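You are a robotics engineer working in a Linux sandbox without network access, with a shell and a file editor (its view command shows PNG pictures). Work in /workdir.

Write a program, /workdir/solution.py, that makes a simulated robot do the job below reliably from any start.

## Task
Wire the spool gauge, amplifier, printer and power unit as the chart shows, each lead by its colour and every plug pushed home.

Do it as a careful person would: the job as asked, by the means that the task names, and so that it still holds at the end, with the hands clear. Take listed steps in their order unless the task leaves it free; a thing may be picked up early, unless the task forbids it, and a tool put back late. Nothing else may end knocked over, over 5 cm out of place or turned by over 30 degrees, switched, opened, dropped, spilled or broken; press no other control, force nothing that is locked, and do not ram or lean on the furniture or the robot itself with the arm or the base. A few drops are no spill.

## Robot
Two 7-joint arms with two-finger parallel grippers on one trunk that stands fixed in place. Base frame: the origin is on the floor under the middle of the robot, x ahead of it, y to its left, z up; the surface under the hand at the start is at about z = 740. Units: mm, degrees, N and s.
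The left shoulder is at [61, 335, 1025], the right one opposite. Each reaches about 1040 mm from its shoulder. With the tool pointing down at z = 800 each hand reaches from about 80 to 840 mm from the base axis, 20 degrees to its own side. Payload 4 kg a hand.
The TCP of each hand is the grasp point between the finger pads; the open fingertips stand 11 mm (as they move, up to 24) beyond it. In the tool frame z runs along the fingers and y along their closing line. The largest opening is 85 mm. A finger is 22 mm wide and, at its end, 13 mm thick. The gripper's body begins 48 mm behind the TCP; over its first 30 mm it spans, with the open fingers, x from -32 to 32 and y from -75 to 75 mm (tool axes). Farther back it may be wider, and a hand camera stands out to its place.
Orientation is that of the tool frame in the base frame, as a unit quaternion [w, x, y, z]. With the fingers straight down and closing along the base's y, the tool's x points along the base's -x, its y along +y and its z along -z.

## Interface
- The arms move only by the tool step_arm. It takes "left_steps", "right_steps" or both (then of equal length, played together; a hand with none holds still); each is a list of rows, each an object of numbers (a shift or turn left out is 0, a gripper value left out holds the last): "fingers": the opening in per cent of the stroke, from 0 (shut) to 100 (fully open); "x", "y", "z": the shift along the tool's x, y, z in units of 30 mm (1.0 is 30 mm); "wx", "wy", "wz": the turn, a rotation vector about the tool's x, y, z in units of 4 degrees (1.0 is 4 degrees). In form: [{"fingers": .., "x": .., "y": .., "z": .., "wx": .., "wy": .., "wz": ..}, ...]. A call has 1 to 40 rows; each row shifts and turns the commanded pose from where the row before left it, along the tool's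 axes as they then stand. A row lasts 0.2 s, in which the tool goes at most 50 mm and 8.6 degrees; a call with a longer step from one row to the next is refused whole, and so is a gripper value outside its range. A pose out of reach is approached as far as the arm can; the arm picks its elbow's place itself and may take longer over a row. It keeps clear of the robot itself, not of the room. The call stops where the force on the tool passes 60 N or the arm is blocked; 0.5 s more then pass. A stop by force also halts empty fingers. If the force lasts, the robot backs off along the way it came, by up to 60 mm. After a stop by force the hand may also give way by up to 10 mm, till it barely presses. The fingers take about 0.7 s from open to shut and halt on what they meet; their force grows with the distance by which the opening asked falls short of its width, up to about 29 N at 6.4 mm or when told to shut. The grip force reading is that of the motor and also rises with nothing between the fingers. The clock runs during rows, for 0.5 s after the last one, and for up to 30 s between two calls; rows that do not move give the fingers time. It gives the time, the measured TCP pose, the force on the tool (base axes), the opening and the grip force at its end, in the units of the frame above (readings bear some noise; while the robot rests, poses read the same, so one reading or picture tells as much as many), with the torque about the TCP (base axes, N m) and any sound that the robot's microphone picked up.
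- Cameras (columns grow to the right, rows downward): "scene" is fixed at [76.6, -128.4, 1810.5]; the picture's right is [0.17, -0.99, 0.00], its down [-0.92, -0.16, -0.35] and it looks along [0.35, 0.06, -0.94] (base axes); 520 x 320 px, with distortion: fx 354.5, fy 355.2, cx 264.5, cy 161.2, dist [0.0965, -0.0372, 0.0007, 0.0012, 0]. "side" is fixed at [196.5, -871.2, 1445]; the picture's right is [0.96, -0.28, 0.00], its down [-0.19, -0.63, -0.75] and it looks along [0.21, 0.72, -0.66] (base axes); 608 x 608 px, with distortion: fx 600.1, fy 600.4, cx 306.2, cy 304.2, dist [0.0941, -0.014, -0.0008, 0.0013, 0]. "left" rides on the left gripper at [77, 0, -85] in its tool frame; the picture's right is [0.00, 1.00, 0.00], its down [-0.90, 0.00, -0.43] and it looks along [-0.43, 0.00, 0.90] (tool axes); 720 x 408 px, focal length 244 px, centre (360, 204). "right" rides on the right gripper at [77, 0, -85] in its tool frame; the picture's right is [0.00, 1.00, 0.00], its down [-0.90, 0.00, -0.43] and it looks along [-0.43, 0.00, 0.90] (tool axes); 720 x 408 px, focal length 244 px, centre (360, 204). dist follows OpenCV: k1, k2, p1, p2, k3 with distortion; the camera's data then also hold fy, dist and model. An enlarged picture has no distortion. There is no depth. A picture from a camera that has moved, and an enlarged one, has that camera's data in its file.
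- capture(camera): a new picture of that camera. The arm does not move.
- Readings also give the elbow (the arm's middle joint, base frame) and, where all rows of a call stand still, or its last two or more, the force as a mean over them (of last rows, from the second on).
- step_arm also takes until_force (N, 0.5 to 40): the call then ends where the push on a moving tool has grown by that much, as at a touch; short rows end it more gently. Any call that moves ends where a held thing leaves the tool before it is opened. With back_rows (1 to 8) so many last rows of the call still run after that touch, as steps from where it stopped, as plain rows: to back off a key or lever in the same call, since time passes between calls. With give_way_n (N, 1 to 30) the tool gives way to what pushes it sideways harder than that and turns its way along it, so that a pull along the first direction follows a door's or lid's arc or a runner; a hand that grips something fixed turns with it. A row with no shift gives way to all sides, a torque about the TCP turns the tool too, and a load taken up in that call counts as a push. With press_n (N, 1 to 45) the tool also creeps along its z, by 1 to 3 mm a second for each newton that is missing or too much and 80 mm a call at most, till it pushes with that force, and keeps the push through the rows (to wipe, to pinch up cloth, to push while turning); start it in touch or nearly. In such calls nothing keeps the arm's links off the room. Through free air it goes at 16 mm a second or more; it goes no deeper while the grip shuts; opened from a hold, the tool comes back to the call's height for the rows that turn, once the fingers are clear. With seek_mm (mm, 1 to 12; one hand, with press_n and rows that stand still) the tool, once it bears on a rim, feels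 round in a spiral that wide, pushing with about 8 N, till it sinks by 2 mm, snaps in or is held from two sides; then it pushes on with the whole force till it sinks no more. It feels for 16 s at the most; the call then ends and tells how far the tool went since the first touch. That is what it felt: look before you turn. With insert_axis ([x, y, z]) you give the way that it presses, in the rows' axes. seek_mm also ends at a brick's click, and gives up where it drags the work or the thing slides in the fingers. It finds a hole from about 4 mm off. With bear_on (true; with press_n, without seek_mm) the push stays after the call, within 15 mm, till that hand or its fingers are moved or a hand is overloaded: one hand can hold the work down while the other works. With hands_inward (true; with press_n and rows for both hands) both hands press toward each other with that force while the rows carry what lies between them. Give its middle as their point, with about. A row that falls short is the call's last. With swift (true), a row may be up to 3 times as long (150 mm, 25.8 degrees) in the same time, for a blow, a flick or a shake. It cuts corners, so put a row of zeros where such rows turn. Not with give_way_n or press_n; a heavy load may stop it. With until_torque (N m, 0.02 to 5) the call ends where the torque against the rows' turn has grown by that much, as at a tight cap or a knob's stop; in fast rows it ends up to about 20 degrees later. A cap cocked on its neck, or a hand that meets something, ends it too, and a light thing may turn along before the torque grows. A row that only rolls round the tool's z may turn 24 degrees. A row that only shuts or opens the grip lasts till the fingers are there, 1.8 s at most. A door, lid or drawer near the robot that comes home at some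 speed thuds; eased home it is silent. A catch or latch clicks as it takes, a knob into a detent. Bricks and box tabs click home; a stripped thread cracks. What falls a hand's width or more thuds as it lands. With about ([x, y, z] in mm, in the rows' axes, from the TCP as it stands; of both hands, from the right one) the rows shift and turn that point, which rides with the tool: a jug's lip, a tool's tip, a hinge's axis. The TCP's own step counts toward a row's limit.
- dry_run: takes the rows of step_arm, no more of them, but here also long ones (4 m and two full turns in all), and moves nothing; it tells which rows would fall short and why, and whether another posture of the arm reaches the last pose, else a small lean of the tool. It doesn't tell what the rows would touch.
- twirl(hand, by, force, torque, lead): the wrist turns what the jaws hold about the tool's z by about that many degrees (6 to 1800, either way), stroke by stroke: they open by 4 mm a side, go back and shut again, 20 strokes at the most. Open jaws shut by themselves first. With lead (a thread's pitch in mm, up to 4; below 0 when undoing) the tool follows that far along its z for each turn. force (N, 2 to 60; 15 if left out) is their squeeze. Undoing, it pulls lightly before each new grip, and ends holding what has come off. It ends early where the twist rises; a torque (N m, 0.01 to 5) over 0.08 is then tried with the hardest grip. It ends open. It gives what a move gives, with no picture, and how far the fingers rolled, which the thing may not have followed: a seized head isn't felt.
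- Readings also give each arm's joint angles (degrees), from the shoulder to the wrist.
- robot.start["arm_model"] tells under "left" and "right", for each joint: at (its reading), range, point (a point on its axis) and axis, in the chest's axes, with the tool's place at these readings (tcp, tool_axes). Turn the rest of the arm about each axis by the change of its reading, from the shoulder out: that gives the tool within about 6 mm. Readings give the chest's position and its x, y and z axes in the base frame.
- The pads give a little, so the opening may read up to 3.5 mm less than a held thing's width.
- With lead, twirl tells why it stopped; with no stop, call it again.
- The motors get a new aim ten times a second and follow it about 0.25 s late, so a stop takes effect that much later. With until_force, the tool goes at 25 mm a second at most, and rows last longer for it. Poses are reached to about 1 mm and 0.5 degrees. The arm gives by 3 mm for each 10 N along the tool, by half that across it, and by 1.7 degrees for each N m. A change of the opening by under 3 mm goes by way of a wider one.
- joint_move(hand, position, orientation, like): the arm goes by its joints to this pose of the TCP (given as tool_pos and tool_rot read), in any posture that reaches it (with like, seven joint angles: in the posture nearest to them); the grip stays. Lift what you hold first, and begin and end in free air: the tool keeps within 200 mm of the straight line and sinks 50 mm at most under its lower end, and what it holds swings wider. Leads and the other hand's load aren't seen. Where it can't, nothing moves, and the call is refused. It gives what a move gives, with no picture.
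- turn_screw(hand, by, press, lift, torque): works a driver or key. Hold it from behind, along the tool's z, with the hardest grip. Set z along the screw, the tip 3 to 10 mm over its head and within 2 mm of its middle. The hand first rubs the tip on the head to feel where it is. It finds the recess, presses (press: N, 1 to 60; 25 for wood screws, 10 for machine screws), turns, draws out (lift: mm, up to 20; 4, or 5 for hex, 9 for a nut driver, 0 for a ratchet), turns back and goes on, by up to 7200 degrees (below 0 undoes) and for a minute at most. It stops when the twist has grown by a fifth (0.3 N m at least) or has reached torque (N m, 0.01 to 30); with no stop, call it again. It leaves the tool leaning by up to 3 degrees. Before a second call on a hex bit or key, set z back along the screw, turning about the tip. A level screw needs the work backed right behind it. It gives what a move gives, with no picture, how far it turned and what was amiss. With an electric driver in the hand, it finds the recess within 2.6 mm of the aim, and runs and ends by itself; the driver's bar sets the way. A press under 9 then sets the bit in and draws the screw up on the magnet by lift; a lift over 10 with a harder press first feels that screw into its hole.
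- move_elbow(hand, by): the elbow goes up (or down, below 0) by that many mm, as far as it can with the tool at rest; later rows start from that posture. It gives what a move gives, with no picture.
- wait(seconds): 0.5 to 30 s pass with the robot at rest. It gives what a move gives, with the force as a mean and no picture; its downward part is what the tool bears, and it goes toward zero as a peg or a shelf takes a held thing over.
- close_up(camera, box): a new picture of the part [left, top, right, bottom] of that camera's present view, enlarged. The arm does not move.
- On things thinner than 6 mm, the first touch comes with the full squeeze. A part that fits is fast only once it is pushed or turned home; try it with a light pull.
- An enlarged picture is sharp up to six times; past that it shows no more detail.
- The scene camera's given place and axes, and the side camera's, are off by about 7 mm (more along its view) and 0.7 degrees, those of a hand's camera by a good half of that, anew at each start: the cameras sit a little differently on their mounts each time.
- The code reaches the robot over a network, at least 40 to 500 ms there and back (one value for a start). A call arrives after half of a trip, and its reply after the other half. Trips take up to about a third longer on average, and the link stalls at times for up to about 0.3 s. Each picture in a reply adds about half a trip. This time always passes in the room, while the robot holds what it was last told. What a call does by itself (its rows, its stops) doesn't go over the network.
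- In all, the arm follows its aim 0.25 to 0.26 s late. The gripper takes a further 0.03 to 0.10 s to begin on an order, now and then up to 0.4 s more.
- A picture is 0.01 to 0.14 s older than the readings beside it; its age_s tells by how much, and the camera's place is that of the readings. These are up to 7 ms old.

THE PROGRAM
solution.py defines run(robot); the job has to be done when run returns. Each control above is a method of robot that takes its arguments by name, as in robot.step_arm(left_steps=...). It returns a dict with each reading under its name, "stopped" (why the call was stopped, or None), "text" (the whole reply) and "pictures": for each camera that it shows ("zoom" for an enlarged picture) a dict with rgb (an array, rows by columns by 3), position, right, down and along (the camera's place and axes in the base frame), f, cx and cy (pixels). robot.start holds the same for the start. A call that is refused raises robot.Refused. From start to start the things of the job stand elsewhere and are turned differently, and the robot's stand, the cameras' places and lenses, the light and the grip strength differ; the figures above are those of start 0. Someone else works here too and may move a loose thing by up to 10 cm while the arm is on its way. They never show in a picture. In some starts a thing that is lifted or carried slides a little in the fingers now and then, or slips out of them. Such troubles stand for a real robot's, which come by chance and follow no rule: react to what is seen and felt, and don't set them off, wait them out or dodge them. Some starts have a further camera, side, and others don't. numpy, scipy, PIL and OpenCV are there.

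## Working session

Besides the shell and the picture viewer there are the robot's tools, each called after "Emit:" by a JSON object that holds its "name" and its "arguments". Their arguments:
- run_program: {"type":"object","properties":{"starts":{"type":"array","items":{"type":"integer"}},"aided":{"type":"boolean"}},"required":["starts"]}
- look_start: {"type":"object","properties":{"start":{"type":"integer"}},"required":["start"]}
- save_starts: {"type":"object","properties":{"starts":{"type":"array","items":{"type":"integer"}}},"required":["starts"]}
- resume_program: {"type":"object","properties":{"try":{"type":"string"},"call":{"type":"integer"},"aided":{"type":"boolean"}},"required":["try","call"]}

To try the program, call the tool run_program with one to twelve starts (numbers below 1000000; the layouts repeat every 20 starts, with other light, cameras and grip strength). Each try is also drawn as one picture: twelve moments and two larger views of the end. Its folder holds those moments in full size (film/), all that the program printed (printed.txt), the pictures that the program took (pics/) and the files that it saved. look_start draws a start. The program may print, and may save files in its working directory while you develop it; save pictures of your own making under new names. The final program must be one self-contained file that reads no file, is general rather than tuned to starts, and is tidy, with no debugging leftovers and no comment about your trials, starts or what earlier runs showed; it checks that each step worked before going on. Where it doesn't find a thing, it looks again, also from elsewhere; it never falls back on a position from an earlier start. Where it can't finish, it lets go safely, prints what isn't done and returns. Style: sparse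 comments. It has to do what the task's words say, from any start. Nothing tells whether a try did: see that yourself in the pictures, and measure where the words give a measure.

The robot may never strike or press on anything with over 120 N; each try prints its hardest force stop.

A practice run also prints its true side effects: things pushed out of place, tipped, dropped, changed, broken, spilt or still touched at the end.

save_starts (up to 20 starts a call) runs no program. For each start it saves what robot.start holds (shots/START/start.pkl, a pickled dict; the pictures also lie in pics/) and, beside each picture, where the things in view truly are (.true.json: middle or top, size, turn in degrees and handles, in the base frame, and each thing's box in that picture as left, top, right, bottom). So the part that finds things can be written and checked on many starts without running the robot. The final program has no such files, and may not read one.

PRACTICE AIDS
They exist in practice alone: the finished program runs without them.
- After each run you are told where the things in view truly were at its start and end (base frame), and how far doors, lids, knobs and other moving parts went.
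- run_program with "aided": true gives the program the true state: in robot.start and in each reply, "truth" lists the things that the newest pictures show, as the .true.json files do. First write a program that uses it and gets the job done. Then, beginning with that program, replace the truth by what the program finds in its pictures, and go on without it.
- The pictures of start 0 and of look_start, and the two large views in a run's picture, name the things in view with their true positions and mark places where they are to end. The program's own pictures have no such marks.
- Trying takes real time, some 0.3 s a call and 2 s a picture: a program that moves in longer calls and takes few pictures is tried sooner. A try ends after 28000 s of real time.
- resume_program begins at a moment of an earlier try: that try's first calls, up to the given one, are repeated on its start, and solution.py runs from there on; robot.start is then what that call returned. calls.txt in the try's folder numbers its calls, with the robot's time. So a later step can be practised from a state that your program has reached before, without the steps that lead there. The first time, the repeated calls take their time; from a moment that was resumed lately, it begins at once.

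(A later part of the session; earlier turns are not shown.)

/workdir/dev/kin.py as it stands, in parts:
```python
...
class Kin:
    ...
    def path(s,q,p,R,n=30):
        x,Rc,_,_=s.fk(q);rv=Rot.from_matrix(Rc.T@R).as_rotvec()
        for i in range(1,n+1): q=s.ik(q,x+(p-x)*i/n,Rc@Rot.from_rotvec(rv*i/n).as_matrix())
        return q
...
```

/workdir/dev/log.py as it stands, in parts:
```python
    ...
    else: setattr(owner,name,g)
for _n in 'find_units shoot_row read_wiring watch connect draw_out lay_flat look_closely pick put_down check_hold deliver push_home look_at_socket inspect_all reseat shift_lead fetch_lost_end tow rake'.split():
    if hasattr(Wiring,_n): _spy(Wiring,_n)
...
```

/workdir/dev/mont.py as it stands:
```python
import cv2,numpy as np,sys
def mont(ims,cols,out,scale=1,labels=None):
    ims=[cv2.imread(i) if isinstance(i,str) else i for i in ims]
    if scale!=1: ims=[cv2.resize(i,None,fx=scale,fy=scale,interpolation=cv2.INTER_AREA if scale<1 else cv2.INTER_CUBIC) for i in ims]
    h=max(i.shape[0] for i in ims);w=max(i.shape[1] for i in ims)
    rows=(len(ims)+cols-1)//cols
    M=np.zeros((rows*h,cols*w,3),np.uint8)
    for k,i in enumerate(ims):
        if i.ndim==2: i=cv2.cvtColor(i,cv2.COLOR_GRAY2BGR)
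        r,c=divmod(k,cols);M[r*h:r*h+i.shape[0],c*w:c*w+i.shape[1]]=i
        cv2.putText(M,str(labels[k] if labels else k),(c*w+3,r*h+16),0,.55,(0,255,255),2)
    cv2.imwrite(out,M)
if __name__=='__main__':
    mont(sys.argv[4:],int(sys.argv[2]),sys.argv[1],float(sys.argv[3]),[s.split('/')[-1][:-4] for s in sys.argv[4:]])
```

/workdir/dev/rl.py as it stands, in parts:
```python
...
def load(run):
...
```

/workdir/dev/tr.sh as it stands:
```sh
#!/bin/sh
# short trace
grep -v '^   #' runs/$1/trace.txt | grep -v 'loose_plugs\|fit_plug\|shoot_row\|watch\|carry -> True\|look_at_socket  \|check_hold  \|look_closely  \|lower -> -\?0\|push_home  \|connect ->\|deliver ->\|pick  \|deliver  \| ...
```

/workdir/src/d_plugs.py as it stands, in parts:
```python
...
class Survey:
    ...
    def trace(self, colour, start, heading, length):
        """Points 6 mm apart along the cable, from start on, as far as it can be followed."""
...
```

View /workdir/runs/008_start14/film.png

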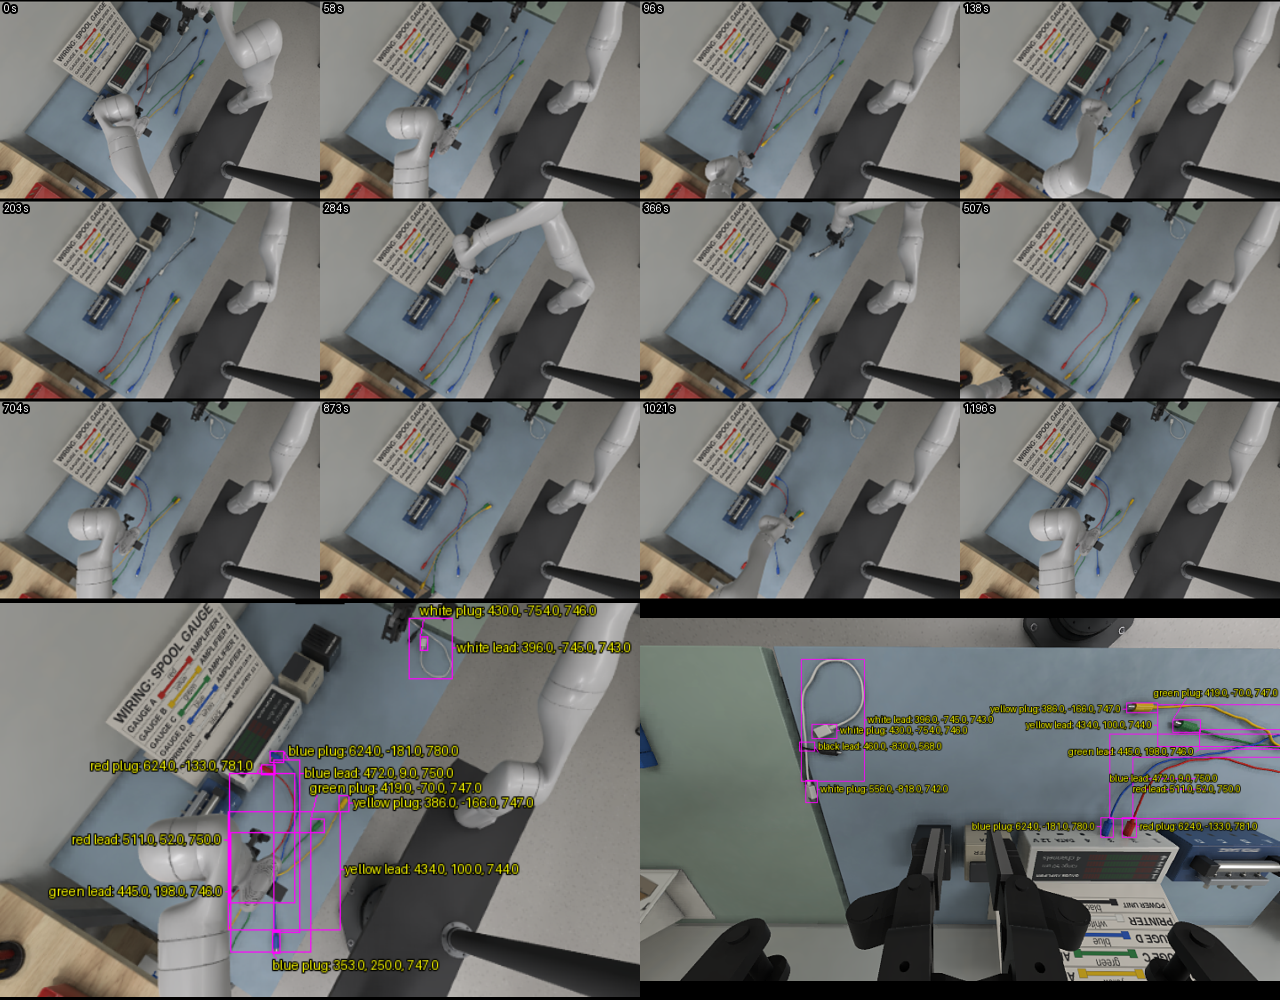

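View /workdir/v/m.png

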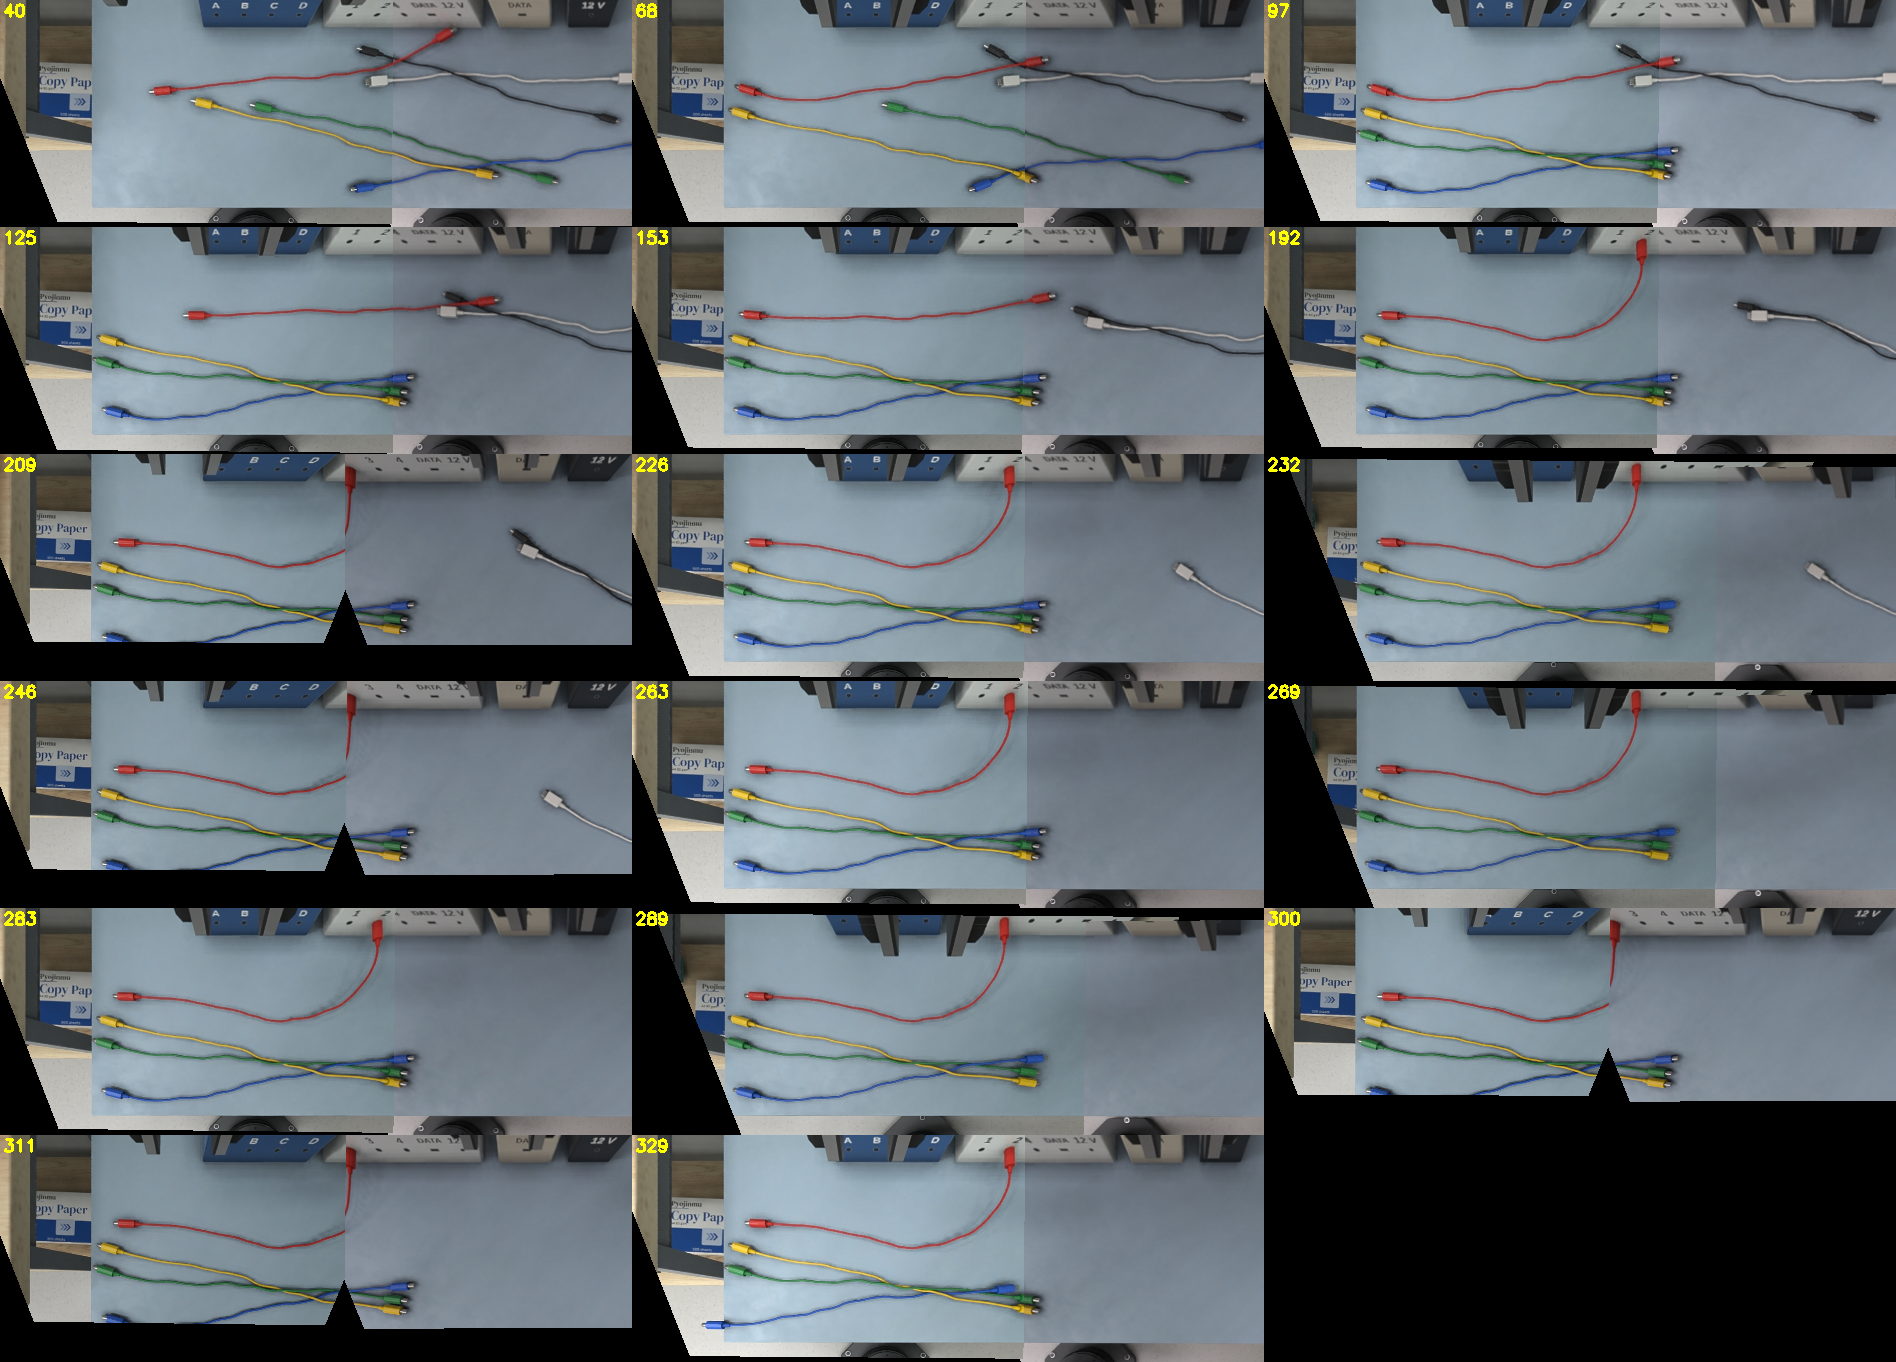

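```bash
cd /workdir && for s in 0 2 3 5 6 7 16; do echo "== $s"; dev/tr.sh 008_start$s | grep '^\. \[\|shift_lead\|tow\|rake\|pick -> None\|False\|put_down <.*\] *$\|reseat\|None' | grep -v 'find_units\|tow -> \|rake -> ' | sed 's/\[[0-9]* [0-9]*s\] //; s/747.7\]/]/; s/ s[01]\.[0-9]*>/>/' | tr '\n' ' ' | sed 's/(amplifier [^)]*)/i/g; s/(gauge .)/o/g; s/connect/c/g; s/draw_out/D/g' | fold -w 220; echo; done
```

```text
== 0
. D <red [491.8 312.3 747.8] h90> o . D <yellow [339.1 237.6 747.8] h90> o . D <blue [280.1 54.5 747.8] h95> o . D <white [ 447. -546.6 746.3] h-100> (printer DATA) . D <black [ 453.6 -343.3 746.9] h-80> (power unit 12 V
) . D <green [418. 291.2 747.8] h90> o . D <black [ 468.3 -513.4 746.9] h-90> (power unit 12 V) . D <green [415.5 300.5 747.8] h95> o . c <white [ 511.6 -198.9 746.3] h70> i . c <red [ 481. -110.4 747.8] h-90> i . c <gre
en [ 426. -114.3 747.8] h-90> i ... push_home -> False . c <black [447.4 -38.8 746.9] h85> i . c <yellow [ 317.3 -115.3 747.8] h-90> i .. finger_lift -> None .. shift_lead <yellow [ 316.5 -109.6 748.1] h-91 p1.7> ... tow
 yellow array(74, 3) . c <yellow [334.9 -59.1 747.8] h-85> i . c <blue [ 293.5 -111.5 747.8] h-90> i . c <blue [303.1 344.2 747.8] h100> o . c <white [ 450.2 -583.6 746.3] h-90> (printer DATA) . c <green [415.8 454.7 747
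.8] h85> o . c <yellow [340.4 260.1 747.8] h80> o . c <black [ 461.6 -503.4 746.9] h-50> (power unit 12 V) . c <red [491.5 434.3 747.8] h80> o . inspect_all  
== 2
. D <red [465.3 404.1 ] h90> o . D <green [367.9 319.9 ] h95> o . D <blue [275.6 176.8 ] h95> o . D <yellow [433. 283.3 ] h80> o . D <white [ 390.2 -370. 746.2] h-85> (printer DATA) . D <yellow [401.6 392. ] h85> o . D <
white [ 386.6 -414.5 746.2] h-90> (printer DATA) . D <black [ 435.2 -339. 746.8] h-100> (power unit 12 V) . c <black [ 484.1 -103.1 746.8] h75> i . c <red [439.7 -17.2 ] h-90> i . c <green [398.4 -8.3 ] h-85> i . c <whit
e [356.6 -93.8 746.2] h100> i ... push_home -> False ... push_home -> False ... put_down <r hold [-7.1 0. 26. ] lt4.5> [449.8 -74.9 740.2] . c <white [462.2 -31.2 746.2] h30> i . c <yellow [ 422.9 -163.2 ] h-140> i . c <
blue [300.9 -13.4 ] h-85> i . c <blue [291.5 446.1 ] h105> o . c <white [ 385.8 -403.3 746.2] h-95> (printer DATA) . c <green [366.3 540.2 ] h85> o . c <yellow [394.1 343.2 ] h100> o . c <black [ 429.7 -515. 746.8] h-90>
 (power unit 12 V) . c <red [462.1 531.6 ] h80> o . inspect_all  
== 3
. D <yellow [357.8 262.8 ] h95> o . D <blue [490.3 49.9 ] h90> o . D <red [607.6 139.5 ] h85> o .. shift_lead <red [607.6 139.5 ] h85> ... tow red array(22, 3) 400 ... rake array(30, 3) . D -> False . D <red [534.4 136.8
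 ] h100> o . D <green [468.2 295.1 ] h100> o . D <white [ 439.6 -446.7 746.2] h-95> (printer DATA) . D <black [502.9 28.9 746.8] h125> (power unit 12 V) . D <red [530.4 35.5 ] h90> o . c <black [ 629.9 -285.2 746.8] h-90
> i .. shift_lead <black [ 629.9 -285.2 746.8] h-90> ... tow black array(22, 3) 400 ... rake array(30, 3) . c <black [ 616.2 -273. 746.8] h-70> i .. shift_lead <black [ 616.2 -273. 746.8] h-70> ... tow black array(22, 3)
 400 . c <black [ 582. -214.9 746.8] h-50> i . c <green [ 519.6 -159.3 ] h95> i . c <red [ 499. -201.3 ] h-95> i . c <white [ 404.3 -238.1 746.2] h90> i . c <blue [378.1 -69.6 ] h-100> i . c <yellow [ 373.4 -165.4 ] h-85
> i . c <blue [470.6 452.4 ] h-95> o .. look_closely -> (None ) . c <blue [441.7 316.3 ] h80> o . c <white [ 429.5 -598.7 746.2] h-90> (printer DATA) . c <green [461.8 62.6 ] h55> o .. pick -> None . c <green [461.6 48.1
 ] h45> o ... carry -> False . c <green [472.8 53.4 ] h40> o .. shift_lead <green [472.8 53.4 ] h40> ... tow green array(74, 3) . c <green [423. -4.8 ] h35> o . c <yellow [362.4 215.1 ] h90> o . c <black [ 481.4 -367.9 7
46.8] h-20> (power unit 12 V) .. finger_lift -> None .. shift_lead <black [ 472.9 -366.1 746.7] h-6 p0.2> ... tow black array(9, 3) . c <red [528.3 349.3 ] h90> o . fetch_lost_end black .. tow black array(60, 3) . c <bla
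ck [ 462.8 -325.4 746.8] h-30> (power unit 12 V) . inspect_all  
== 5
. D <white [ 388. -491. 746.1] h-90> (printer DATA) . D <red [582.9 361.2 747.6] h85> o .. shift_lead <red [582.9 361.2 747.6] h85> ... tow red array(22, 3) 400 . D -> False . D <red [419.6 276.5 747.6] h120> o . D <gree
n [458.1 364.9 747.6] h100> o . D <yellow [289.5 286.5 747.6] h90> o . D <blue [279.9 101.7 747.6] h110> o . D <black [ 556.7 -357.4 746.7] h-75> (power unit 12 V) .. shift_lead <black [ 556.7 -357.4 746.7] h-75> ... tow
 black array(22, 3) 400 . D -> False . D <black [ 495.1 -308.5 746.7] h-75> (power unit 12 V) . D <red [433.3 286.1 747.6] h95> o . D <black [ 487.5 -513.8 746.7] h-90> (power unit 12 V) . c <green [ 547.4 -102.9 747.6] 
h-75> i .. shift_lead <green [ 547.4 -102.9 747.6] h-75> ... tow green array(22, 3) 400 . c <green [494.7 -42. 747.6] h-70> i . c <red [ 433.7 -252.9 747.6] h-110> i . c <white [ 369.3 -188.3 746.1] h85> i . c <yellow [3
29.8 -80.9 747.6] h-70> i . c <blue [ 311.6 -116.4 747.6] h-95> i . c <black [230.8 177.6 746.7] h-30> i .. look_closely -> (None ) . c <black [ 440.6 -205.4 746.7] h95> i . c <blue [333.1 360.6 747.6] h90> o . c <white 
[ 378.1 -550.5 746.1] h-110> (printer DATA) . c <green [454.1 492.6 747.6] h85> o .. finger_lift -> None .. shift_lead <green [455.1 488.8 747.5] h83 p1.4> ... tow green array(74, 3) . c <green [449.2 432.4 747.6] h80> o
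 . c <yellow [310.2 230.8 747.6] h105> o . c <black [ 467.7 -583.3 746.7] h-75> (power unit 12 V) . c <red [409.4 357.3 747.6] h65> o . inspect_all  
== 6
. D <yellow [239.3 195.6 747.8] h95> o . D <green [362.6 392.8 747.8] h100> o . D <blue [319.3 174. 747.8] h95> o . D <white [ 298.2 -467.6 746.3] h-90> (printer DATA) . D <red [473.1 169.3 747.8] h85> o . D <black [ 408
.2 -473.6 746.9] h-85> (power unit 12 V) . c <green [ 465.6 -104.5 747.8] h-75> i .. finger_lift -> None .. shift_lead <green [464.4 -99.1 748. ] h-75 p0.7> ... tow green array(74, 3) . c <green [428. -46.3 747.8] h-65> 
i .. finger_lift -> None .. shift_lead <green [427.2 -41.9 748. ] h-63 p0.7> ... tow green array(74, 3) . c <green [424.1 21.2 747.8] h-65> i . c <red [416.1 -70.6 747.8] h-75> i . c <black [ 384.1 -201.9 746.9] h80> i .
 c <blue [ 343.7 -121. 747.8] h-85> i . c <white [ 287.6 -189.3 746.3] h85> i . c <yellow [ 257.4 -115.6 747.8] h-85> i ... push_home -> False . c <blue [310.7 372.5 747.8] h95> o . c <white [ 295.3 -539.3 746.3] h-100> 
(printer DATA) . c <green [402.4 477.4 747.8] h80> o . c <yellow [247.9 261.8 747.8] h90> o . c <black [ 398.5 -611.6 746.9] h-80> (power unit 12 V) . c <red [428.4 383. 747.8] h60> o . inspect_all  
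== 7
. D <red [489.3 115. ] h90> o .. shift_lead <red [489.3 115. ] h90> ... tow red array(22, 3) 400 ... rake array(30, 3) . D -> False . D <red [434.8 107.7 ] h100> o . D <yellow [289.8 265.6 ] h90> o . D <black [ 396.1 -50
8.7 746.8] h-80> (power unit 12 V) . D <green [437.5 185.7 ] h80> o . D <blue [326.6 44.8 ] h85> o . D <black [ 369.7 -559.4 746.8] h-85> (power unit 12 V) . D <blue [330.9 246.3 ] h90> o . D <white [ 436.3 -430.1 746.2]
 h-90> (printer DATA) . D <green [406.7 245.8 ] h90> o . D <white [ 433.4 -568.3 746.2] h-90> (printer DATA) . c <red [ 467.9 -151.4 ] h-70> i . c <white [ 391.9 -226.9 746.2] h100> i . c <green [ 368. -300.4 ] h-115> i 
. c <blue [ 318.9 -161.7 ] h-100> i ... check_hold -> None ... put_down <r hold [-3.5 0. 22.4] lt7.6> [ 399.8 -129.2 740.2] . c <blue [ 403. -136.2 ] h-15> i . c <black [362.4 -71.3 746.8] h85> i . c <yellow [ 273.4 -163
.6 ] h-90> i ... push_home -> False ... push_home -> False ... put_down <r hold [-4.5 0. 18.7] lt7.9> [ 399.6 -179.2 740.2] . c <yellow [ 403.6 -181.7 ] h-5> i . c <blue [374.1 450.4 ] h-95> o .. look_closely -> (None ) 
. c <blue [328. 323.3 ] h90> o . c <white [ 415.7 -616.8 746.2] h-75> (printer DATA) . c <green [377.9 305.4 ] h130> o . c <yellow [282.1 212.4 ] h80> o . c <black [ 369.6 -574.6 746.8] h-65> (power unit 12 V) . c <red [
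436.4 379.4 ] h80> o . inspect_all  
== 16
. D <red [576.1 250.7 747.5] h90> o .. shift_lead <red [576.1 250.7 747.5] h90> ... tow red array(22, 3) 400 . D -> False . D <red [472.4 210.2 747.5] h115> o . D <yellow [311.3 140.3 747.5] h90> o . D <blue [412.3 3. 74
7.5] h65> o . D <white [ 456.8 -643.9 746. ] h-85> (printer DATA) . D <green [365.2 75.4 747.5] h95> o . D <black [ 563.8 -532.4 746.6] h-90> (power unit 12 V) .. shift_lead <black [ 563.8 -532.4 746.6] h-90> ... tow bla
ck array(22, 3) 400 ... rake array(30, 3) . D -> False . D <black [ 494.5 -532.3 746.6] h-90> (power unit 12 V) . c <black [ 531.7 -295.4 746.6] h80> i . c <red [ 530.3 -201.2 747.5] h-80> i . c <white [ 424.7 -288.2 746
. ] h90> i . c <green [ 394. -210.5 747.5] h-80> i . c <blue [ 352.1 -211.6 747.5] h-90> i ... push_home -> False ... push_home -> False ... put_down <r hold [-6.4 0. 22.1] lt2.6> [ 449.5 -179.4 740. ] . c <blue [ 452. -
184.4 747.5] h-10> i . c <yellow [ 304.5 -211.9 747.5] h-90> i . c <blue [404.2 277.8 747.5] h80> o . c <white [ 439.3 -667.6 746. ] h-85> (printer DATA) . c <green [360.3 341.2 747.5] h85> o . c <yellow [312.5 166.6 747
.5] h85> o . c <black [ 491.9 -715.5 746.6] h-75> (power unit 12 V) . c <red [469.6 337.2 747.5] h90> o . inspect_all  
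```

```bash
cd /workdir && for s in 0 1 2 6 7 16; do echo "== $s"; grep -B9 'push_home -> False\|check_hold -> None' runs/008_start$s/trace.txt | grep -v 'close_up\|\] check_hold\|\] push_home' | sed 's/ q\[[^]]*\]//; s/  */ /g' | cut -c1-260 | grep -v '^ # [0-9]* step_arm [0-9.]* [lr] [^w]*w[0-9.]* $' ; done
```

```text
== 0
... carry -> True
.... fit_plug -> <green [498.5 15.4 815.2] h-1 p1.3 s0.93> <green [497.9 14.8 815.5] h-0 p-0.2 s0.00>
... check_hold -> <r hold [-3.4 0. 22.9] lt7.9>
 # 199 step_arm 378.9 r [558.3, 16.2, 805.0] F[-7.9, 2.9, 1.2] w14.9 ['the right tool went since the first touch: [0.1, 0.2, 2.3]']
... push_home -> False
== 1
.... fit_plug -> <blue [498.5 104.7 813.3] h0 p4.9 s1.02> <blue [498.1 104. 814.8] h0 p-0.0 s0.00>
... check_hold -> <l hold [-3.8 0. 20.5] lt3.1>
 # 345 step_arm 598.0 l [570.8, 103.3, 800.2] F[-1.1, 0.1, -0.3] w14.9 ['the left tool went since the first touch: [6.1, 0.0, -0.8]', 'stopped in row 3 (left hand): it sank and bears again, or is held from two sides; the commanded pose is now th']
 # 346 step_arm 615.3 l [570.7, 103.4, 800.2] F[-8.4, -0.8, 3.6] w14.9 ['the left tool went since the first touch: [-0.1, 0.1, 0.0]']
... push_home -> False
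--
... lower -> -0.5
.. pick -> <l hold [-3.5 0. 18.6] lt7.9>
.. [409 726s] deliver <l hold [-3.5 0. 18.6] lt7.9> (gauge C)
... carry -> True
.... fit_plug -> <green [493.3 152.6 812.1] h1 p-15.6 s0.71> <green [498.9 152.7 815.5] h0 p-0.3 s0.00>
... check_hold -> None
== 2
... carry -> True
.... fit_plug -> <white [504.5 -77.1 816.4] h1 p3.6 s0.54> <white [500.9 -77.4 816.2] h0 p0.1 s0.00>
... check_hold -> <r hold [-7.1 0. 26. ] lt4.5>
 # 215 step_arm 510.8 r [566.1, -75.6, 806.4] F[-7.0, -2.8, -5.4] w18.3 ['the right tool went since the first touch: [5.2, 1.5, 0.6]']
... push_home -> False
.... fit_plug -> <white [506.1 -74.4 819.8] h0 p1.0 s0.59> <white [505.3 -74.6 819.6] h0 p0.7 s0.00>
... check_hold -> <r hold [-7.1 0. 26. ] lt4.5>
 # 220 step_arm 536.8 r [566.0, -75.3, 807.2] F[-7.6, -5.0, -1.3] w18.3 ['the right tool went since the first touch: [5.0, 1.4, 1.0]']
... push_home -> False
== 6
... carry -> True
.... fit_plug -> <yellow [ 449.7 -128.8 815.9] h-0 p-0.9 s0.89> <yellow [ 449.2 -128.7 815.6] h-0 p0.8 s0.00>
... check_hold -> <r hold [-4.6 0. 18.3] lt8.0>
 # 265 step_arm 542.5 r [489.6, -129.6, 804.7] F[-1.1, -0.6, -0.7] w14.8 ['right hand out of reach, approached as far as the arm can: row 4 (row 4: joint 3, 5 at its end (1 is at the sh']
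 # 267 step_arm 557.6 r [503.4, -129.3, 798.2] F[-0.9, 0.2, -0.1] w14.8 ['right hand out of reach, approached as far as the arm can: row 1, 2, 3 (row 1: joint 3, 5 at its end (1 is at ']
... push_home -> False
== 7
... lower -> -0.6
.. pick -> <r hold [-3.5 0. 22.4] lt7.6>
.. [255 455s] deliver <r hold [-3.5 0. 22.4] lt7.6> (amplifier 3)
 # 256 step_arm 459.4 r [442.4, -130.5, 837.2] F[0.4, 1.5, -0.3] w14.5 ['heard: thud']
... carry -> True
.... fit_plug -> <blue [ 449.4 -129.9 816.8] h-0 p13.1 s0.87> <blue [ 448.9 -130.5 815.5] h-0 p0.0 s0.00>
... check_hold -> None
--
... carry -> True
.... fit_plug -> <yellow [ 451. -176.9 813.7] h-0 p1.2 s0.93> <yellow [ 451. -177.6 813.9] h-0 p0.7 s0.00>
... check_hold -> <r hold [-4.5 0. 18.7] lt7.9>
 # 312 step_arm 550.7 r [459.9, -176.5, 822.8] F[0.4, 0.4, -0.4] w14.8 ['right hand out of reach, approached as far as the arm can: row 2 (row 2: joint 3, 5 at its end (1 is at the sh']
 # 314 step_arm 566.3 r [502.4, -179.9, 798.9] F[-0.1, 0.2, -1.2] w14.8 ['right hand out of reach, approached as far as the arm can: row 1, 2, 3 (row 1: joint 3, 5 at its end (1 is at ']
... push_home -> False
 # 315 step_arm 567.9 r [459.7, -178.9, 816.4] F[0.8, -0.5, -0.2] w14.8 ['right hand out of reach, approached as far as the arm can: row 5 (row 5: joint 3, 5 at its end (1 is at the sh']
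.... fit_plug -> <yellow [ 467.3 -179. 797.9] h-0 p1.9 s0.94> <yellow [ 467.1 -179.4 798.6] h-1 p0.9 s0.00>
... check_hold -> <r hold [-4.5 0. 18.7] lt7.9>
 # 319 step_arm 584.6 r [502.0, -176.8, 799.0] F[0.3, -0.7, -0.4] w14.8 ['right hand out of reach, approached as far as the arm can: row 1, 2, 3 (row 1: joint 3, 5 at its end (1 is at ']
... push_home -> False
== 16
... carry -> True
.... fit_plug -> <blue [ 503.8 -179.8 814. ] h-0 p5.8 s0.94> <blue [ 500.1 -180.6 816.2] h0 p0.2 s0.00>
... check_hold -> <r hold [-6.4 0. 22.1] lt2.6>
 # 233 step_arm 489.1 r [567.0, -180.1, 802.9] F[-7.9, 1.0, -9.7] w14.8 ['the right tool went since the first touch: [3.3, 0.5, 0.6]']
... push_home -> False
--
.... fit_plug -> <blue [ 507.4 -180.2 818.1] h0 p4.4 s0.98> <blue [ 505.8 -180.9 820.3] h0 p1.7 s0.00>
... check_hold -> <r hold [-6.4 0. 22.1] lt2.6>
 # 238 step_arm 508.4 r [568.3, -179.6, 805.3] F[-0.9, -0.3, 0.6] w14.8 ['the right tool went since the first touch: [5.2, 1.1, 2.7]', 'stopped in row 3 (right hand): it sank and bears again, or is held from two sides; the commanded pose is now t']
 # 239 step_arm 525.5 r [567.8, -179.3, 805.3] F[-8.4, -0.9, 6.1] w14.8 ['the right tool went since the first touch: [-0.6, 0.4, -0.1]']
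... push_home -> False
```

```bash
cd /workdir && cat dev/rl.py; cat > dev/hold.py <<'E'
import sys,re; sys.path.insert(0,'/workdir/dev')
from rl import *
np.set_printoptions(precision=1,suppress=True,linewidth=200)
for run in sys.argv[1:]:
    L={r[0]:r for r in load(run)}
    T=open(f'/workdir/runs/{run}/trace.txt').read().split('\n')
    for i,l in enumerate(T):
        m=re.match(r'\s+# (\d+) close_up \w+ check_hold (\w+)',l)
        if not m: continue
        n=int(m[1]);c=m[2]
        f=re.findall(r'<\w+ \[([^\]]*)\] h(\S+) p(\S+) s([\d.]+)',T[i+1])
        if not f: continue
        seen,exp=[np.array(x[0].split(),float) for x in f]
        tr=[np.array(t['middle']) for t in L[n][4].get('truth',[]) if t['name']==c+' plug']
        if not tr: continue
        tr=min(tr,key=lambda t:np.linalg.norm(t-seen))
        if np.abs(tr-exp).max()>1.8 or np.abs(seen-exp).max()>1.8 or abs(float(f[0][2])-float(f[1][2]))>3: print(run,n,c,'true-exp',tr-exp,'seen-exp',seen-exp,'dp',round(float(f[0][2])-float(f[1][2]),1),f[0][3],'FAIL' if any('push_home -> False' in x for x in T[i:i+12]) else '')
E
python3 dev/hold.py $(ls runs | grep 008_)
```

```text
import pickle,cv2,numpy as np,sys,glob
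sys.path.insert(0,'/workdir/dev')
from mont import mont
def load(run):
    out=[]
    f=open(glob.glob('/workdir/runs/'+run+'/log.pkl')[0],'rb')
    while True:
        try: n,name,tag,kw,r=pickle.load(f)
        except Exception: break
        for p in r.get('pictures',{}).values(): p['rgb']=cv2.imdecode(p['rgb'],1)
        out.append((n,name,tag,kw,r))
    return out
def pics(L,pref):
    return [(n,tag,kw.get('camera'),next(iter(r['pictures'].values())),r) for n,name,tag,kw,r in L if name in('close_up','capture') and tag.startswith(pref)]
def src():
    g={}
    exec(''.join(open(f).read() for f in sorted(glob.glob('/workdir/src/[a-y]_*.py'))),g)
    return g
if __name__=='__main__':
    L=load(sys.argv[1]);P=pics(L,tuple(sys.argv[2].split(',')))
    h=int(sys.argv[4]) if len(sys.argv)>4 else 300
    ims=[cv2.resize(p['rgb'][...,::-1],None,fx=h/p['rgb'].shape[0],fy=h/p['rgb'].shape[0],interpolation=cv2.INTER_AREA) for _,_,_,p,_ in P]
    print([p['rgb'].shape[:2] for _,_,_,p,_ in P][:8])
    mont(ims,int(sys.argv[3]),'/workdir/v/m.png',1,[f'{n} {t}' for n,t,*_ in P])Traceback (most recent call last):
  File "/workdir/dev/hold.py", line 14, in <module>
    tr=[np.array(t['middle']) for t in L[n][4].get('truth',[]) if t['name']==c+' plug']
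                 ~^^^^^^^^^^
KeyError: 'middle'
```

```bash
cd /workdir && sed -n '/# 252 /,/# 268 /p' runs/008_start6/trace.txt | cut -c1-330; sed -n '/# 299 /,/# 315 /p' runs/008_start7/trace.txt | grep '#' | cut -c1-200; grep -c joint_move runs/008_*/trace.txt; python3 - <<'E'
import pickle
s=pickle.load(open('/workdir/shots/0/start.pkl','rb'))
for j in s['arm_model']['right']['joints']: print(j)
E
```

```text
   # 252 step_arm 517.1 r [509.8, -176.8, 879.8] F[-0.3, 0.6, -0.2] w27.2 q[-18, 47, -66, 101, -124, -61, -67] 
   # 253 close_up right look_at_socket white
....   fit_plug -> <white [ 525.9 -176.9  780.5] h0 p-0.9 s0.82> <white [ 525.1 -177.1  780.6] h0 p0.0 s0.00>
...   look_at_socket -> <white [ 525.9 -176.9  780.5] h0 p-0.9 s0.82>
..   deliver -> True
.   connect -> True
. [253 517s] watch  (0 0 0)
   # 254 step_arm 521.0 l [350.4, 225.4, 1095.9] F[-0.6, 0.3, 0.9] w26.9 q[-54, 19, -96, 96, -160, -86, -43] r [350.6, -395.9, 1093.8] F[-0.3, 0.3, 0.7] w27.2 q[-80, 35, -110, 98, -147, -94, -31] 
   # 255 close_up left watch 
   # 256 close_up right watch 
.   watch -> ( )
.   loose_plugs -> {('gauge', 'A'):<red [445.8 438.8 747.8] h70 p0.0 s1.04>}
.   loose_plugs -> {('amplifier', '4'):<yellow [ 257.4 -115.6  747.8] h-85 p0.0 s1.04> ('gauge', 'B'):<yellow [243.3 424.1 747.8] h70 p0.0 s0.96>}
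.   loose_plugs -> {('gauge', 'C'):<green [402.4 475.4 747.8] h80 p0.0 s1.05>}
.   loose_plugs -> {('gauge', 'D'):<blue [310.7 370.5 747.8] h95 p0.0 s0.96>}
.   loose_plugs -> {('printer', 'DATA'):<white [ 295.3 -539.3  746.3] h-100 p0.0 s1.04>}
.   loose_plugs -> {('power unit', '12 V'):<black [ 398.5 -611.1  746.9] h-80 p0.0 s1.01>}
. [256 521s] connect  <yellow [ 257.4 -115.6  747.8] h-85 p0.0 s1.04> (amplifier 4)
   # 257 dry_run every row is in reach
   # 258 step_arm 528.4 l [397.5, 518.0, 1094.1] F[-0.3, -0.8, -0.1] w24.4 q[-79, 41, -99, 84, -138, -99, -14] r [259.6, -128.7, 865.4] F[0.0, -0.5, 1.0] w24.1 q[-125, -17, -170, 126, -175, -41, -133] 
.. [258 528s] look_closely  right <yellow [ 257.4 -115.6  747.8] h-85 p0.0 s1.04>
   # 259 close_up right look_closely yellow
...   fit_plug -> <yellow [ 257.1 -119.4  747.7] h-86 p0.3 s1.04> <yellow [ 257.4 -123.6  747.8] h-85 p0.0 s0.00>
...   fit_plug -> <yellow [ 257.2 -119.3  747.5] h94 p0.3 s0.96> <yellow [ 257.4 -123.6  747.8] h95 p0.0 s0.00>
..   look_closely -> (<yellow [ 257.1 -119.4  747.7] h-86 p0.3 s1.04> )
..   finger_lift -> 0.0
.. [259 528s] pick  right <yellow [ 257.1 -119.4  747.7] h-86 p0.3 s1.04> 0.0
   # 260 step_arm 531.5 r [255.2, -112.8, 792.6] F[-0.1, -0.4, -0.4] w24.1 q[-124, -29, -171, 128, -176, -27, -137] 
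   # 261 step_arm 534.1 r [257.2, -112.5, 765.0] F[-0.5, -0.4, 0.7] w24.1 q[-125, -34, -172, 129, -176, -22, -137] 
...   lower -> -1.1
   # 262 step_arm 535.5 r [257.2, -112.2, 765.3] F[-0.5, -0.3, 3.6] w14.8 q[-125, -34, -172, 129, -176, -22, -137] 
..   pick -> <r hold [-4.6  0.  18.3] lt8.0>
.. [262 536s] deliver  <r hold [-4.6  0.  18.3] lt8.0> (amplifier 4)
   # 263 step_arm 540.0 r [441.8, -128.6, 833.0] F[0.2, 0.9, -0.5] w14.8 q[-149, -29, -176, 114, -174, -28, -32] 
...   carry -> True
... [263 540s] check_hold  <r hold [-4.6  0.  18.3] lt8.0>
   # 264 close_up right check_hold yellow
....   fit_plug -> <yellow [ 449.7 -128.8  815.9] h-0 p-0.9 s0.89> <yellow [ 449.2 -128.7  815.6] h-0 p0.8 s0.00>
...   check_hold -> <r hold [-4.6  0.  18.3] lt8.0>
   # 265 step_arm 542.5 r [489.6, -129.6, 804.7] F[-1.1, -0.6, -0.7] w14.8 q[-151, -36, -176, 107, -174, -28, -29] ['right hand out of reach, approached as far as the arm can: row 4 (row 4: joint 3, 5 at its end (1 is at the sh']
   # 266 step_arm 544.7 r [503.5, -129.3, 798.2] F[-0.1, 0.2, 0.0] w14.8 q[-152, -38, -176, 105, -174, -29, -28] 
... [266 545s] push_home  <r hold [-4.6  0.  18.3] lt8.0> 4
   # 267 step_arm 557.6 r [503.4, -129.3, 798.2] F[-0.9, 0.2, -0.1] w14.8 q[-152, -38, -176, 105, -174, -29, -28] ['right hand out of reach, approached as far as the arm can: row 1, 2, 3 (row 1: joint 3, 5 at its end (1 is at ']
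...   push_home -> False
   # 268 step_arm 559.9 r [444.3, -128.2, 831.7] F[0.9, -0.6, -0.5] w14.8 q[-148, -29, -175, 113, -175, -29, -31] ['right hand out of reach, approached as far as the arm can: row 7 (row 7: joint 3, 5 at its end (1 is at the sh']
   # 299 close_up right look_at_socket black
   # 300 step_arm 531.2 l [352.9, 172.2, 1096.5] F[-0.2, -0.6, -0.7] w22.1 q[-36, 17, -83, 92, -162, -85, -48] r [347.5, -443.7, 1094.3] F[-0.2, 0.6, -0.1] w22.8 q[-92, 26, -102, 96, -154, -89, -11] 
   # 301 joint_move 532.7 r [348.7, -444.2, 1095.0] F[-0.5, -0.4, 0.0] w22.8 q[-84, 38, -110, 96, -144, -97, -25] 
   # 302 close_up left watch 
   # 303 close_up right watch 
   # 304 dry_run every row is in reach
   # 305 step_arm 538.6 l [397.6, 522.5, 1093.4] F[0.0, -0.2, 0.1] w24.4 q[-80, 38, -94, 84, -141, -97, -10] r [275.1, -174.3, 862.6] F[-1.1, -0.1, -0.5] w25.0 q[-128, -16, -164, 129, -175, -39, -130]
   # 306 close_up right look_closely yellow
   # 307 step_arm 541.3 r [269.6, -156.6, 792.6] F[0.5, 0.2, -0.3] w25.0 q[-131, -28, -170, 132, -176, -24, -133] 
   # 308 step_arm 543.8 r [273.6, -152.9, 765.3] F[0.1, -0.6, 0.4] w25.0 q[-132, -33, -171, 132, -176, -19, -134] 
   # 309 step_arm 544.8 r [273.7, -152.9, 765.6] F[0.7, 0.6, 1.2] w14.8 q[-132, -33, -171, 132, -176, -19, -134] 
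   # 310 step_arm 549.1 r [443.7, -177.2, 831.7] F[-0.8, 0.8, 0.3] w14.8 q[-155, -27, -176, 118, -173, -26, -26] 
   # 311 close_up right check_hold yellow
   # 312 step_arm 550.7 r [459.9, -176.5, 822.8] F[0.4, 0.4, -0.4] w14.8 q[-156, -30, -176, 115, -174, -26, -25] ['right hand out of reach, approached as far as the arm can: row 2 (row 2: joint 3, 5 a
   # 313 step_arm 553.7 r [502.4, -179.9, 798.8] F[0.0, 0.3, -0.2] w14.8 q[-158, -36, -176, 109, -174, -26, -23] 
   # 314 step_arm 566.3 r [502.4, -179.9, 798.9] F[-0.1, 0.2, -1.2] w14.8 q[-158, -36, -176, 109, -174, -26, -23] ['right hand out of reach, approached as far as the arm can: row 1, 2, 3 (row 1: joint
   # 315 step_arm 567.9 r [459.7, -178.9, 816.4] F[0.8, -0.5, -0.2] w14.8 q[-156, -30, -175, 116, -175, -25, -24] ['right hand out of reach, approached as far as the arm can: row 5 (row 5: joint 3, 5 
runs/008_start0/trace.txt:10
runs/008_start1/trace.txt:7
runs/008_start14/trace.txt:15
runs/008_start16/trace.txt:11
runs/008_start2/trace.txt:7
runs/008_start3/trace.txt:9
runs/008_start4/trace.txt:13
runs/008_start5/trace.txt:9
runs/008_start6/trace.txt:10
runs/008_start7/trace.txt:13Traceback (most recent call last):
  File "<stdin>", line 3, in <module>
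KeyError: 'joints'
```

```bash
cd /workdir && python3 - <<'E'
import pickle,sys
sys.path.insert(0,'dev')
from rl import *
s=pickle.load(open('/workdir/shots/0/start.pkl','rb'))
print(s['arm_model']['right'])
for k in (3,7,14): 
    s=pickle.load(open(f'/workdir/shots/{k}/start.pkl','rb')); print(s['chest position'], s['arm_model']['right'][list(s['arm_model']['right'])[0]][:2] if 0 else '')
L=load('008_start2')
for r in L:
    if r[2].startswith('check_hold') and 'truth' in r[4]: print(r[4]['truth'][:3]);break
E
```

```text
{'at': [-44.94, 37.58, -86.7, 91.27, 37.58, 86.94, 136.78], 'range': [[-175.0, 175.0], [-126.0, 126.0], [-175.0, 175.0], [2.0, 145.0], [-175.0, 175.0], [-117.0, 117.0], [-175.0, 175.0]], 'point': [[60.0, -330.0, -128.4], [56.2, -333.8, 0.0], [142.5, -429.0, 166.7], [230.0, -515.8, 337.3], [378.4, -369.4, 330.2], [455.4, -296.9, 324.6], [455.4, -296.7, 157.2]], 'axis': [[0.0, 0.0, 1.0], [0.7064, 0.7079, 0.0], [-0.4317, 0.4308, -0.7925], [-0.5193, 0.5996, 0.6089], [-0.7278, -0.6838, 0.0527], [-0.6848, 0.7288, -0.0002], [-0.0006, -0.0003, 1.0]], 'slides': [False, False, False, False, False, False, False], 'tcp': [455.5, -296.6, 15.1], 'tool_axes': [[-1.0, 0.0001, -0.0006], [0.0001, 1.0, 0.0003], [0.0006, 0.0003, -1.0]]}
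[0.1, -0.0, 1024.8] 
[-0.0, -0.0, 1024.8] 
[0.1, 0.1, 1024.8] 
[{'name': 'red lead', 'centre': [442.0, 262.0, 743.0], 'corners': [[455.0, 511.0, 747.0], [440.0, 12.0, 747.0], [440.0, 12.0, 747.0], [455.0, 511.0, 747.0]], 'top_z': 747.0}, {'name': 'red plug', 'centre': [463.0, 534.0, 747.0], 'size': [16.0, 16.0, 53.0], 'yaw': -19.0, 'tilt': 90, 'foot_top_z': [737.0, 758.0]}, {'name': 'red plug', 'centre': [439.0, -12.0, 747.0], 'size': [16.0, 16.0, 53.0], 'yaw': 179.0, 'tilt': 90, 'foot_top_z': [737.0, 758.0]}]
```

```bash
cd /workdir && sed -i "s/t\['middle'\]/t['centre']/" dev/hold.py && python3 dev/hold.py $(ls runs | grep 008_); python3 dev/rl.py 008_start16 "check_hold blue,check_hold green" 4 420
```

```text
008_start0 160 white true-exp [-2.7 -0.1 -0.2] seen-exp [-0.6  0.  -0.6] dp 1.0 0.51 
008_start0 178 red true-exp [-0.6 -0.7 -0.8] seen-exp [-1.   0.1 -0.6] dp 4.6 0.96 
008_start0 196 green true-exp [-0.9  0.2  3.5] seen-exp [ 0.6  0.6 -0.3] dp 1.5 0.93 FAIL
008_start0 201 green true-exp [-0.6  0.3  2.7] seen-exp [ 0.8  0.  -0.8] dp 2.0 0.93 
008_start0 290 blue true-exp [-0.4  0.3 -0.5] seen-exp [ 1.7  0.5 -1.4] dp 5.2 1.00 
008_start1 285 yellow true-exp [-1.4 -0.2  0. ] seen-exp [-1.1 -0.2  0.8] dp 5.2 1.02 
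008_start1 304 white true-exp [0.8 0.1 0. ] seen-exp [ 3.2 -0.2 -0.2] dp 2.2 0.52 
008_start1 342 blue true-exp [-2.1  0.  -0.8] seen-exp [ 0.4  0.7 -1.5] dp 4.9 1.02 FAIL
008_start1 348 blue true-exp [-2.   0.6  2.1] seen-exp [ 0.   0.8 -0.3] dp 3.5 1.02 
008_start1 367 white true-exp [-2.5  0.  -0.8] seen-exp [ 0.  -0.3 -0.8] dp 2.3 0.59 
008_start1 411 green true-exp [ 0.1  0.3 -8.5] seen-exp [-5.6 -0.1 -3.4] dp -15.3 0.71 
008_start1 479 yellow true-exp [-2.1 -0.2 -0.3] seen-exp [ 0.   0.9 -1.5] dp 2.3 1.08 
008_start1 515 red true-exp [-2.  -0.3 -0.7] seen-exp [-1.1  0.8  0. ] dp 1.9 1.06 
008_start14 343 blue true-exp [-1.5  0.1 -0.2] seen-exp [ 0.8  0.1 -2.4] dp -2.3 0.93 
008_start16 194 white true-exp [-1.   0.3  0.1] seen-exp [ 3.6  0.9 -1.8] dp 2.3 0.57 
008_start16 212 green true-exp [ 0.1  0.5 -0.5] seen-exp [ 2.5  1.  -1.2] dp 2.9 0.99 
008_start16 230 blue true-exp [-0.1 -0.4 -0.2] seen-exp [ 3.7  0.8 -2.2] dp 5.6 0.94 FAIL
008_start16 235 blue true-exp [-2.8 -0.1  1.7] seen-exp [ 1.6  0.7 -2.2] dp 2.7 0.98 FAIL
008_start16 257 blue true-exp [-1.5  0.3  0.6] seen-exp [ 0.8  0.7 -2.3] dp -3.3 0.93 
008_start16 294 blue true-exp [-0.8  0.3  0.2] seen-exp [ 0.7  1.  -1.4] dp 3.7 1.01 
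008_start16 313 white true-exp [-0.7  0.2 -0.6] seen-exp [ 2.   1.2 -0.4] dp 1.5 0.55 
008_start16 331 green true-exp [-1.2 -0.3 -0.1] seen-exp [-0.1  0.8 -0.3] dp 3.1 1.06 
008_start2 212 white true-exp [1.1 0.4 0.8] seen-exp [3.6 0.3 0.2] dp 3.5 0.54 FAIL
008_start2 217 white true-exp [-2.3 -0.4  1.4] seen-exp [0.8 0.2 0.2] dp 0.3 0.59 FAIL
008_start2 256 yellow true-exp [-0.6 -0.3  0.8] seen-exp [ 1.9 -0.1 -0.7] dp 0.5 1.02 
008_start2 311 white true-exp [-2.4  0.2 -0.2] seen-exp [ 1.   0.3 -1. ] dp 1.8 0.60 
008_start2 347 yellow true-exp [-1.8  0.2  0.2] seen-exp [-1.2  0.6  0. ] dp 1.4 1.07 
008_start3 256 blue true-exp [-0.2 -0.2 -0.3] seen-exp [ 2.   0.2 -1.4] dp 2.5 0.92 
008_start3 371 green true-exp [ 0.8  0.1 -0.4] seen-exp [ 2.6  0.  -1.9] dp 2.6 0.95 
008_start3 390 yellow true-exp [-1.8  0.4 -0.1] seen-exp [-1.1 -0.2  0.2] dp 7.4 1.06 
008_start4 383 blue true-exp [0. 0. 0.] seen-exp [ 1.7  0.3 -2. ] dp 3.8 0.88 
008_start4 432 white true-exp [-0.7 -0.4 -0.6] seen-exp [ 2.5 -0.3 -0.5] dp 1.2 0.55 
008_start5 197 green true-exp [-1.5 -0.5  0. ] seen-exp [ 0.3 -0.4 -0.3] dp 3.7 0.99 
008_start5 215 red true-exp [-0.5 -0.5  1.3] seen-exp [ 1.5 -0.5  0.5] dp -3.2 0.99 
008_start5 233 white true-exp [ 0.  -0.4  0.1] seen-exp [ 3.8 -0.4 -0.5] dp 8.4 0.55 
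008_start5 270 blue true-exp [-0.4 -0.1 -0.1] seen-exp [ 1.5 -0.5 -2. ] dp -2.1 0.88 
008_start5 314 blue true-exp [-1.4  0.7 -0.6] seen-exp [-0.7  0.8 -0.5] dp 3.9 1.04 
008_start5 382 yellow true-exp [-2.2 -0.6 -0.3] seen-exp [-1.7  0.3  0.5] dp 1.2 1.10 
008_start6 246 white true-exp [-1.5  0.  -0.1] seen-exp [ 2.7  0.3 -3.1] dp 2.2 0.59 
008_start6 289 blue true-exp [-0.2 -0.4 -0.6] seen-exp [ 1.9 -0.4 -2.2] dp 4.2 1.00 
008_start6 307 white true-exp [ 0.  -0.5 -0.3] seen-exp [ 2.   0.6 -0.5] dp -0.2 0.54 
008_start6 344 yellow true-exp [-1.9  0.1  0.2] seen-exp [-1.2 -0.1  0.5] dp -0.1 0.96 
008_start7 220 white true-exp [-2.3  0.   2.4] seen-exp [0.  0.6 0.7] dp 7.0 0.59 
008_start7 257 blue true-exp [0.1 0.5 2.5] seen-exp [0.5 0.6 1.3] dp 13.1 0.87 
008_start7 274 blue true-exp [ 1.  -0.3  0.6] seen-exp [ 2.   0.4 -1.3] dp -0.2 0.88 
008_start7 362 blue true-exp [-0.4 -0.3  0.2] seen-exp [ 2.5 -0.3 -1.3] dp 1.3 1.04 
008_start7 398 green true-exp [ 0.1 -0.2  0.3] seen-exp [ 2.6 -0.1 -1. ] dp 2.0 1.07 
[(408, 720), (408, 720), (408, 720), (408, 720), (408, 720), (408, 720)]
```

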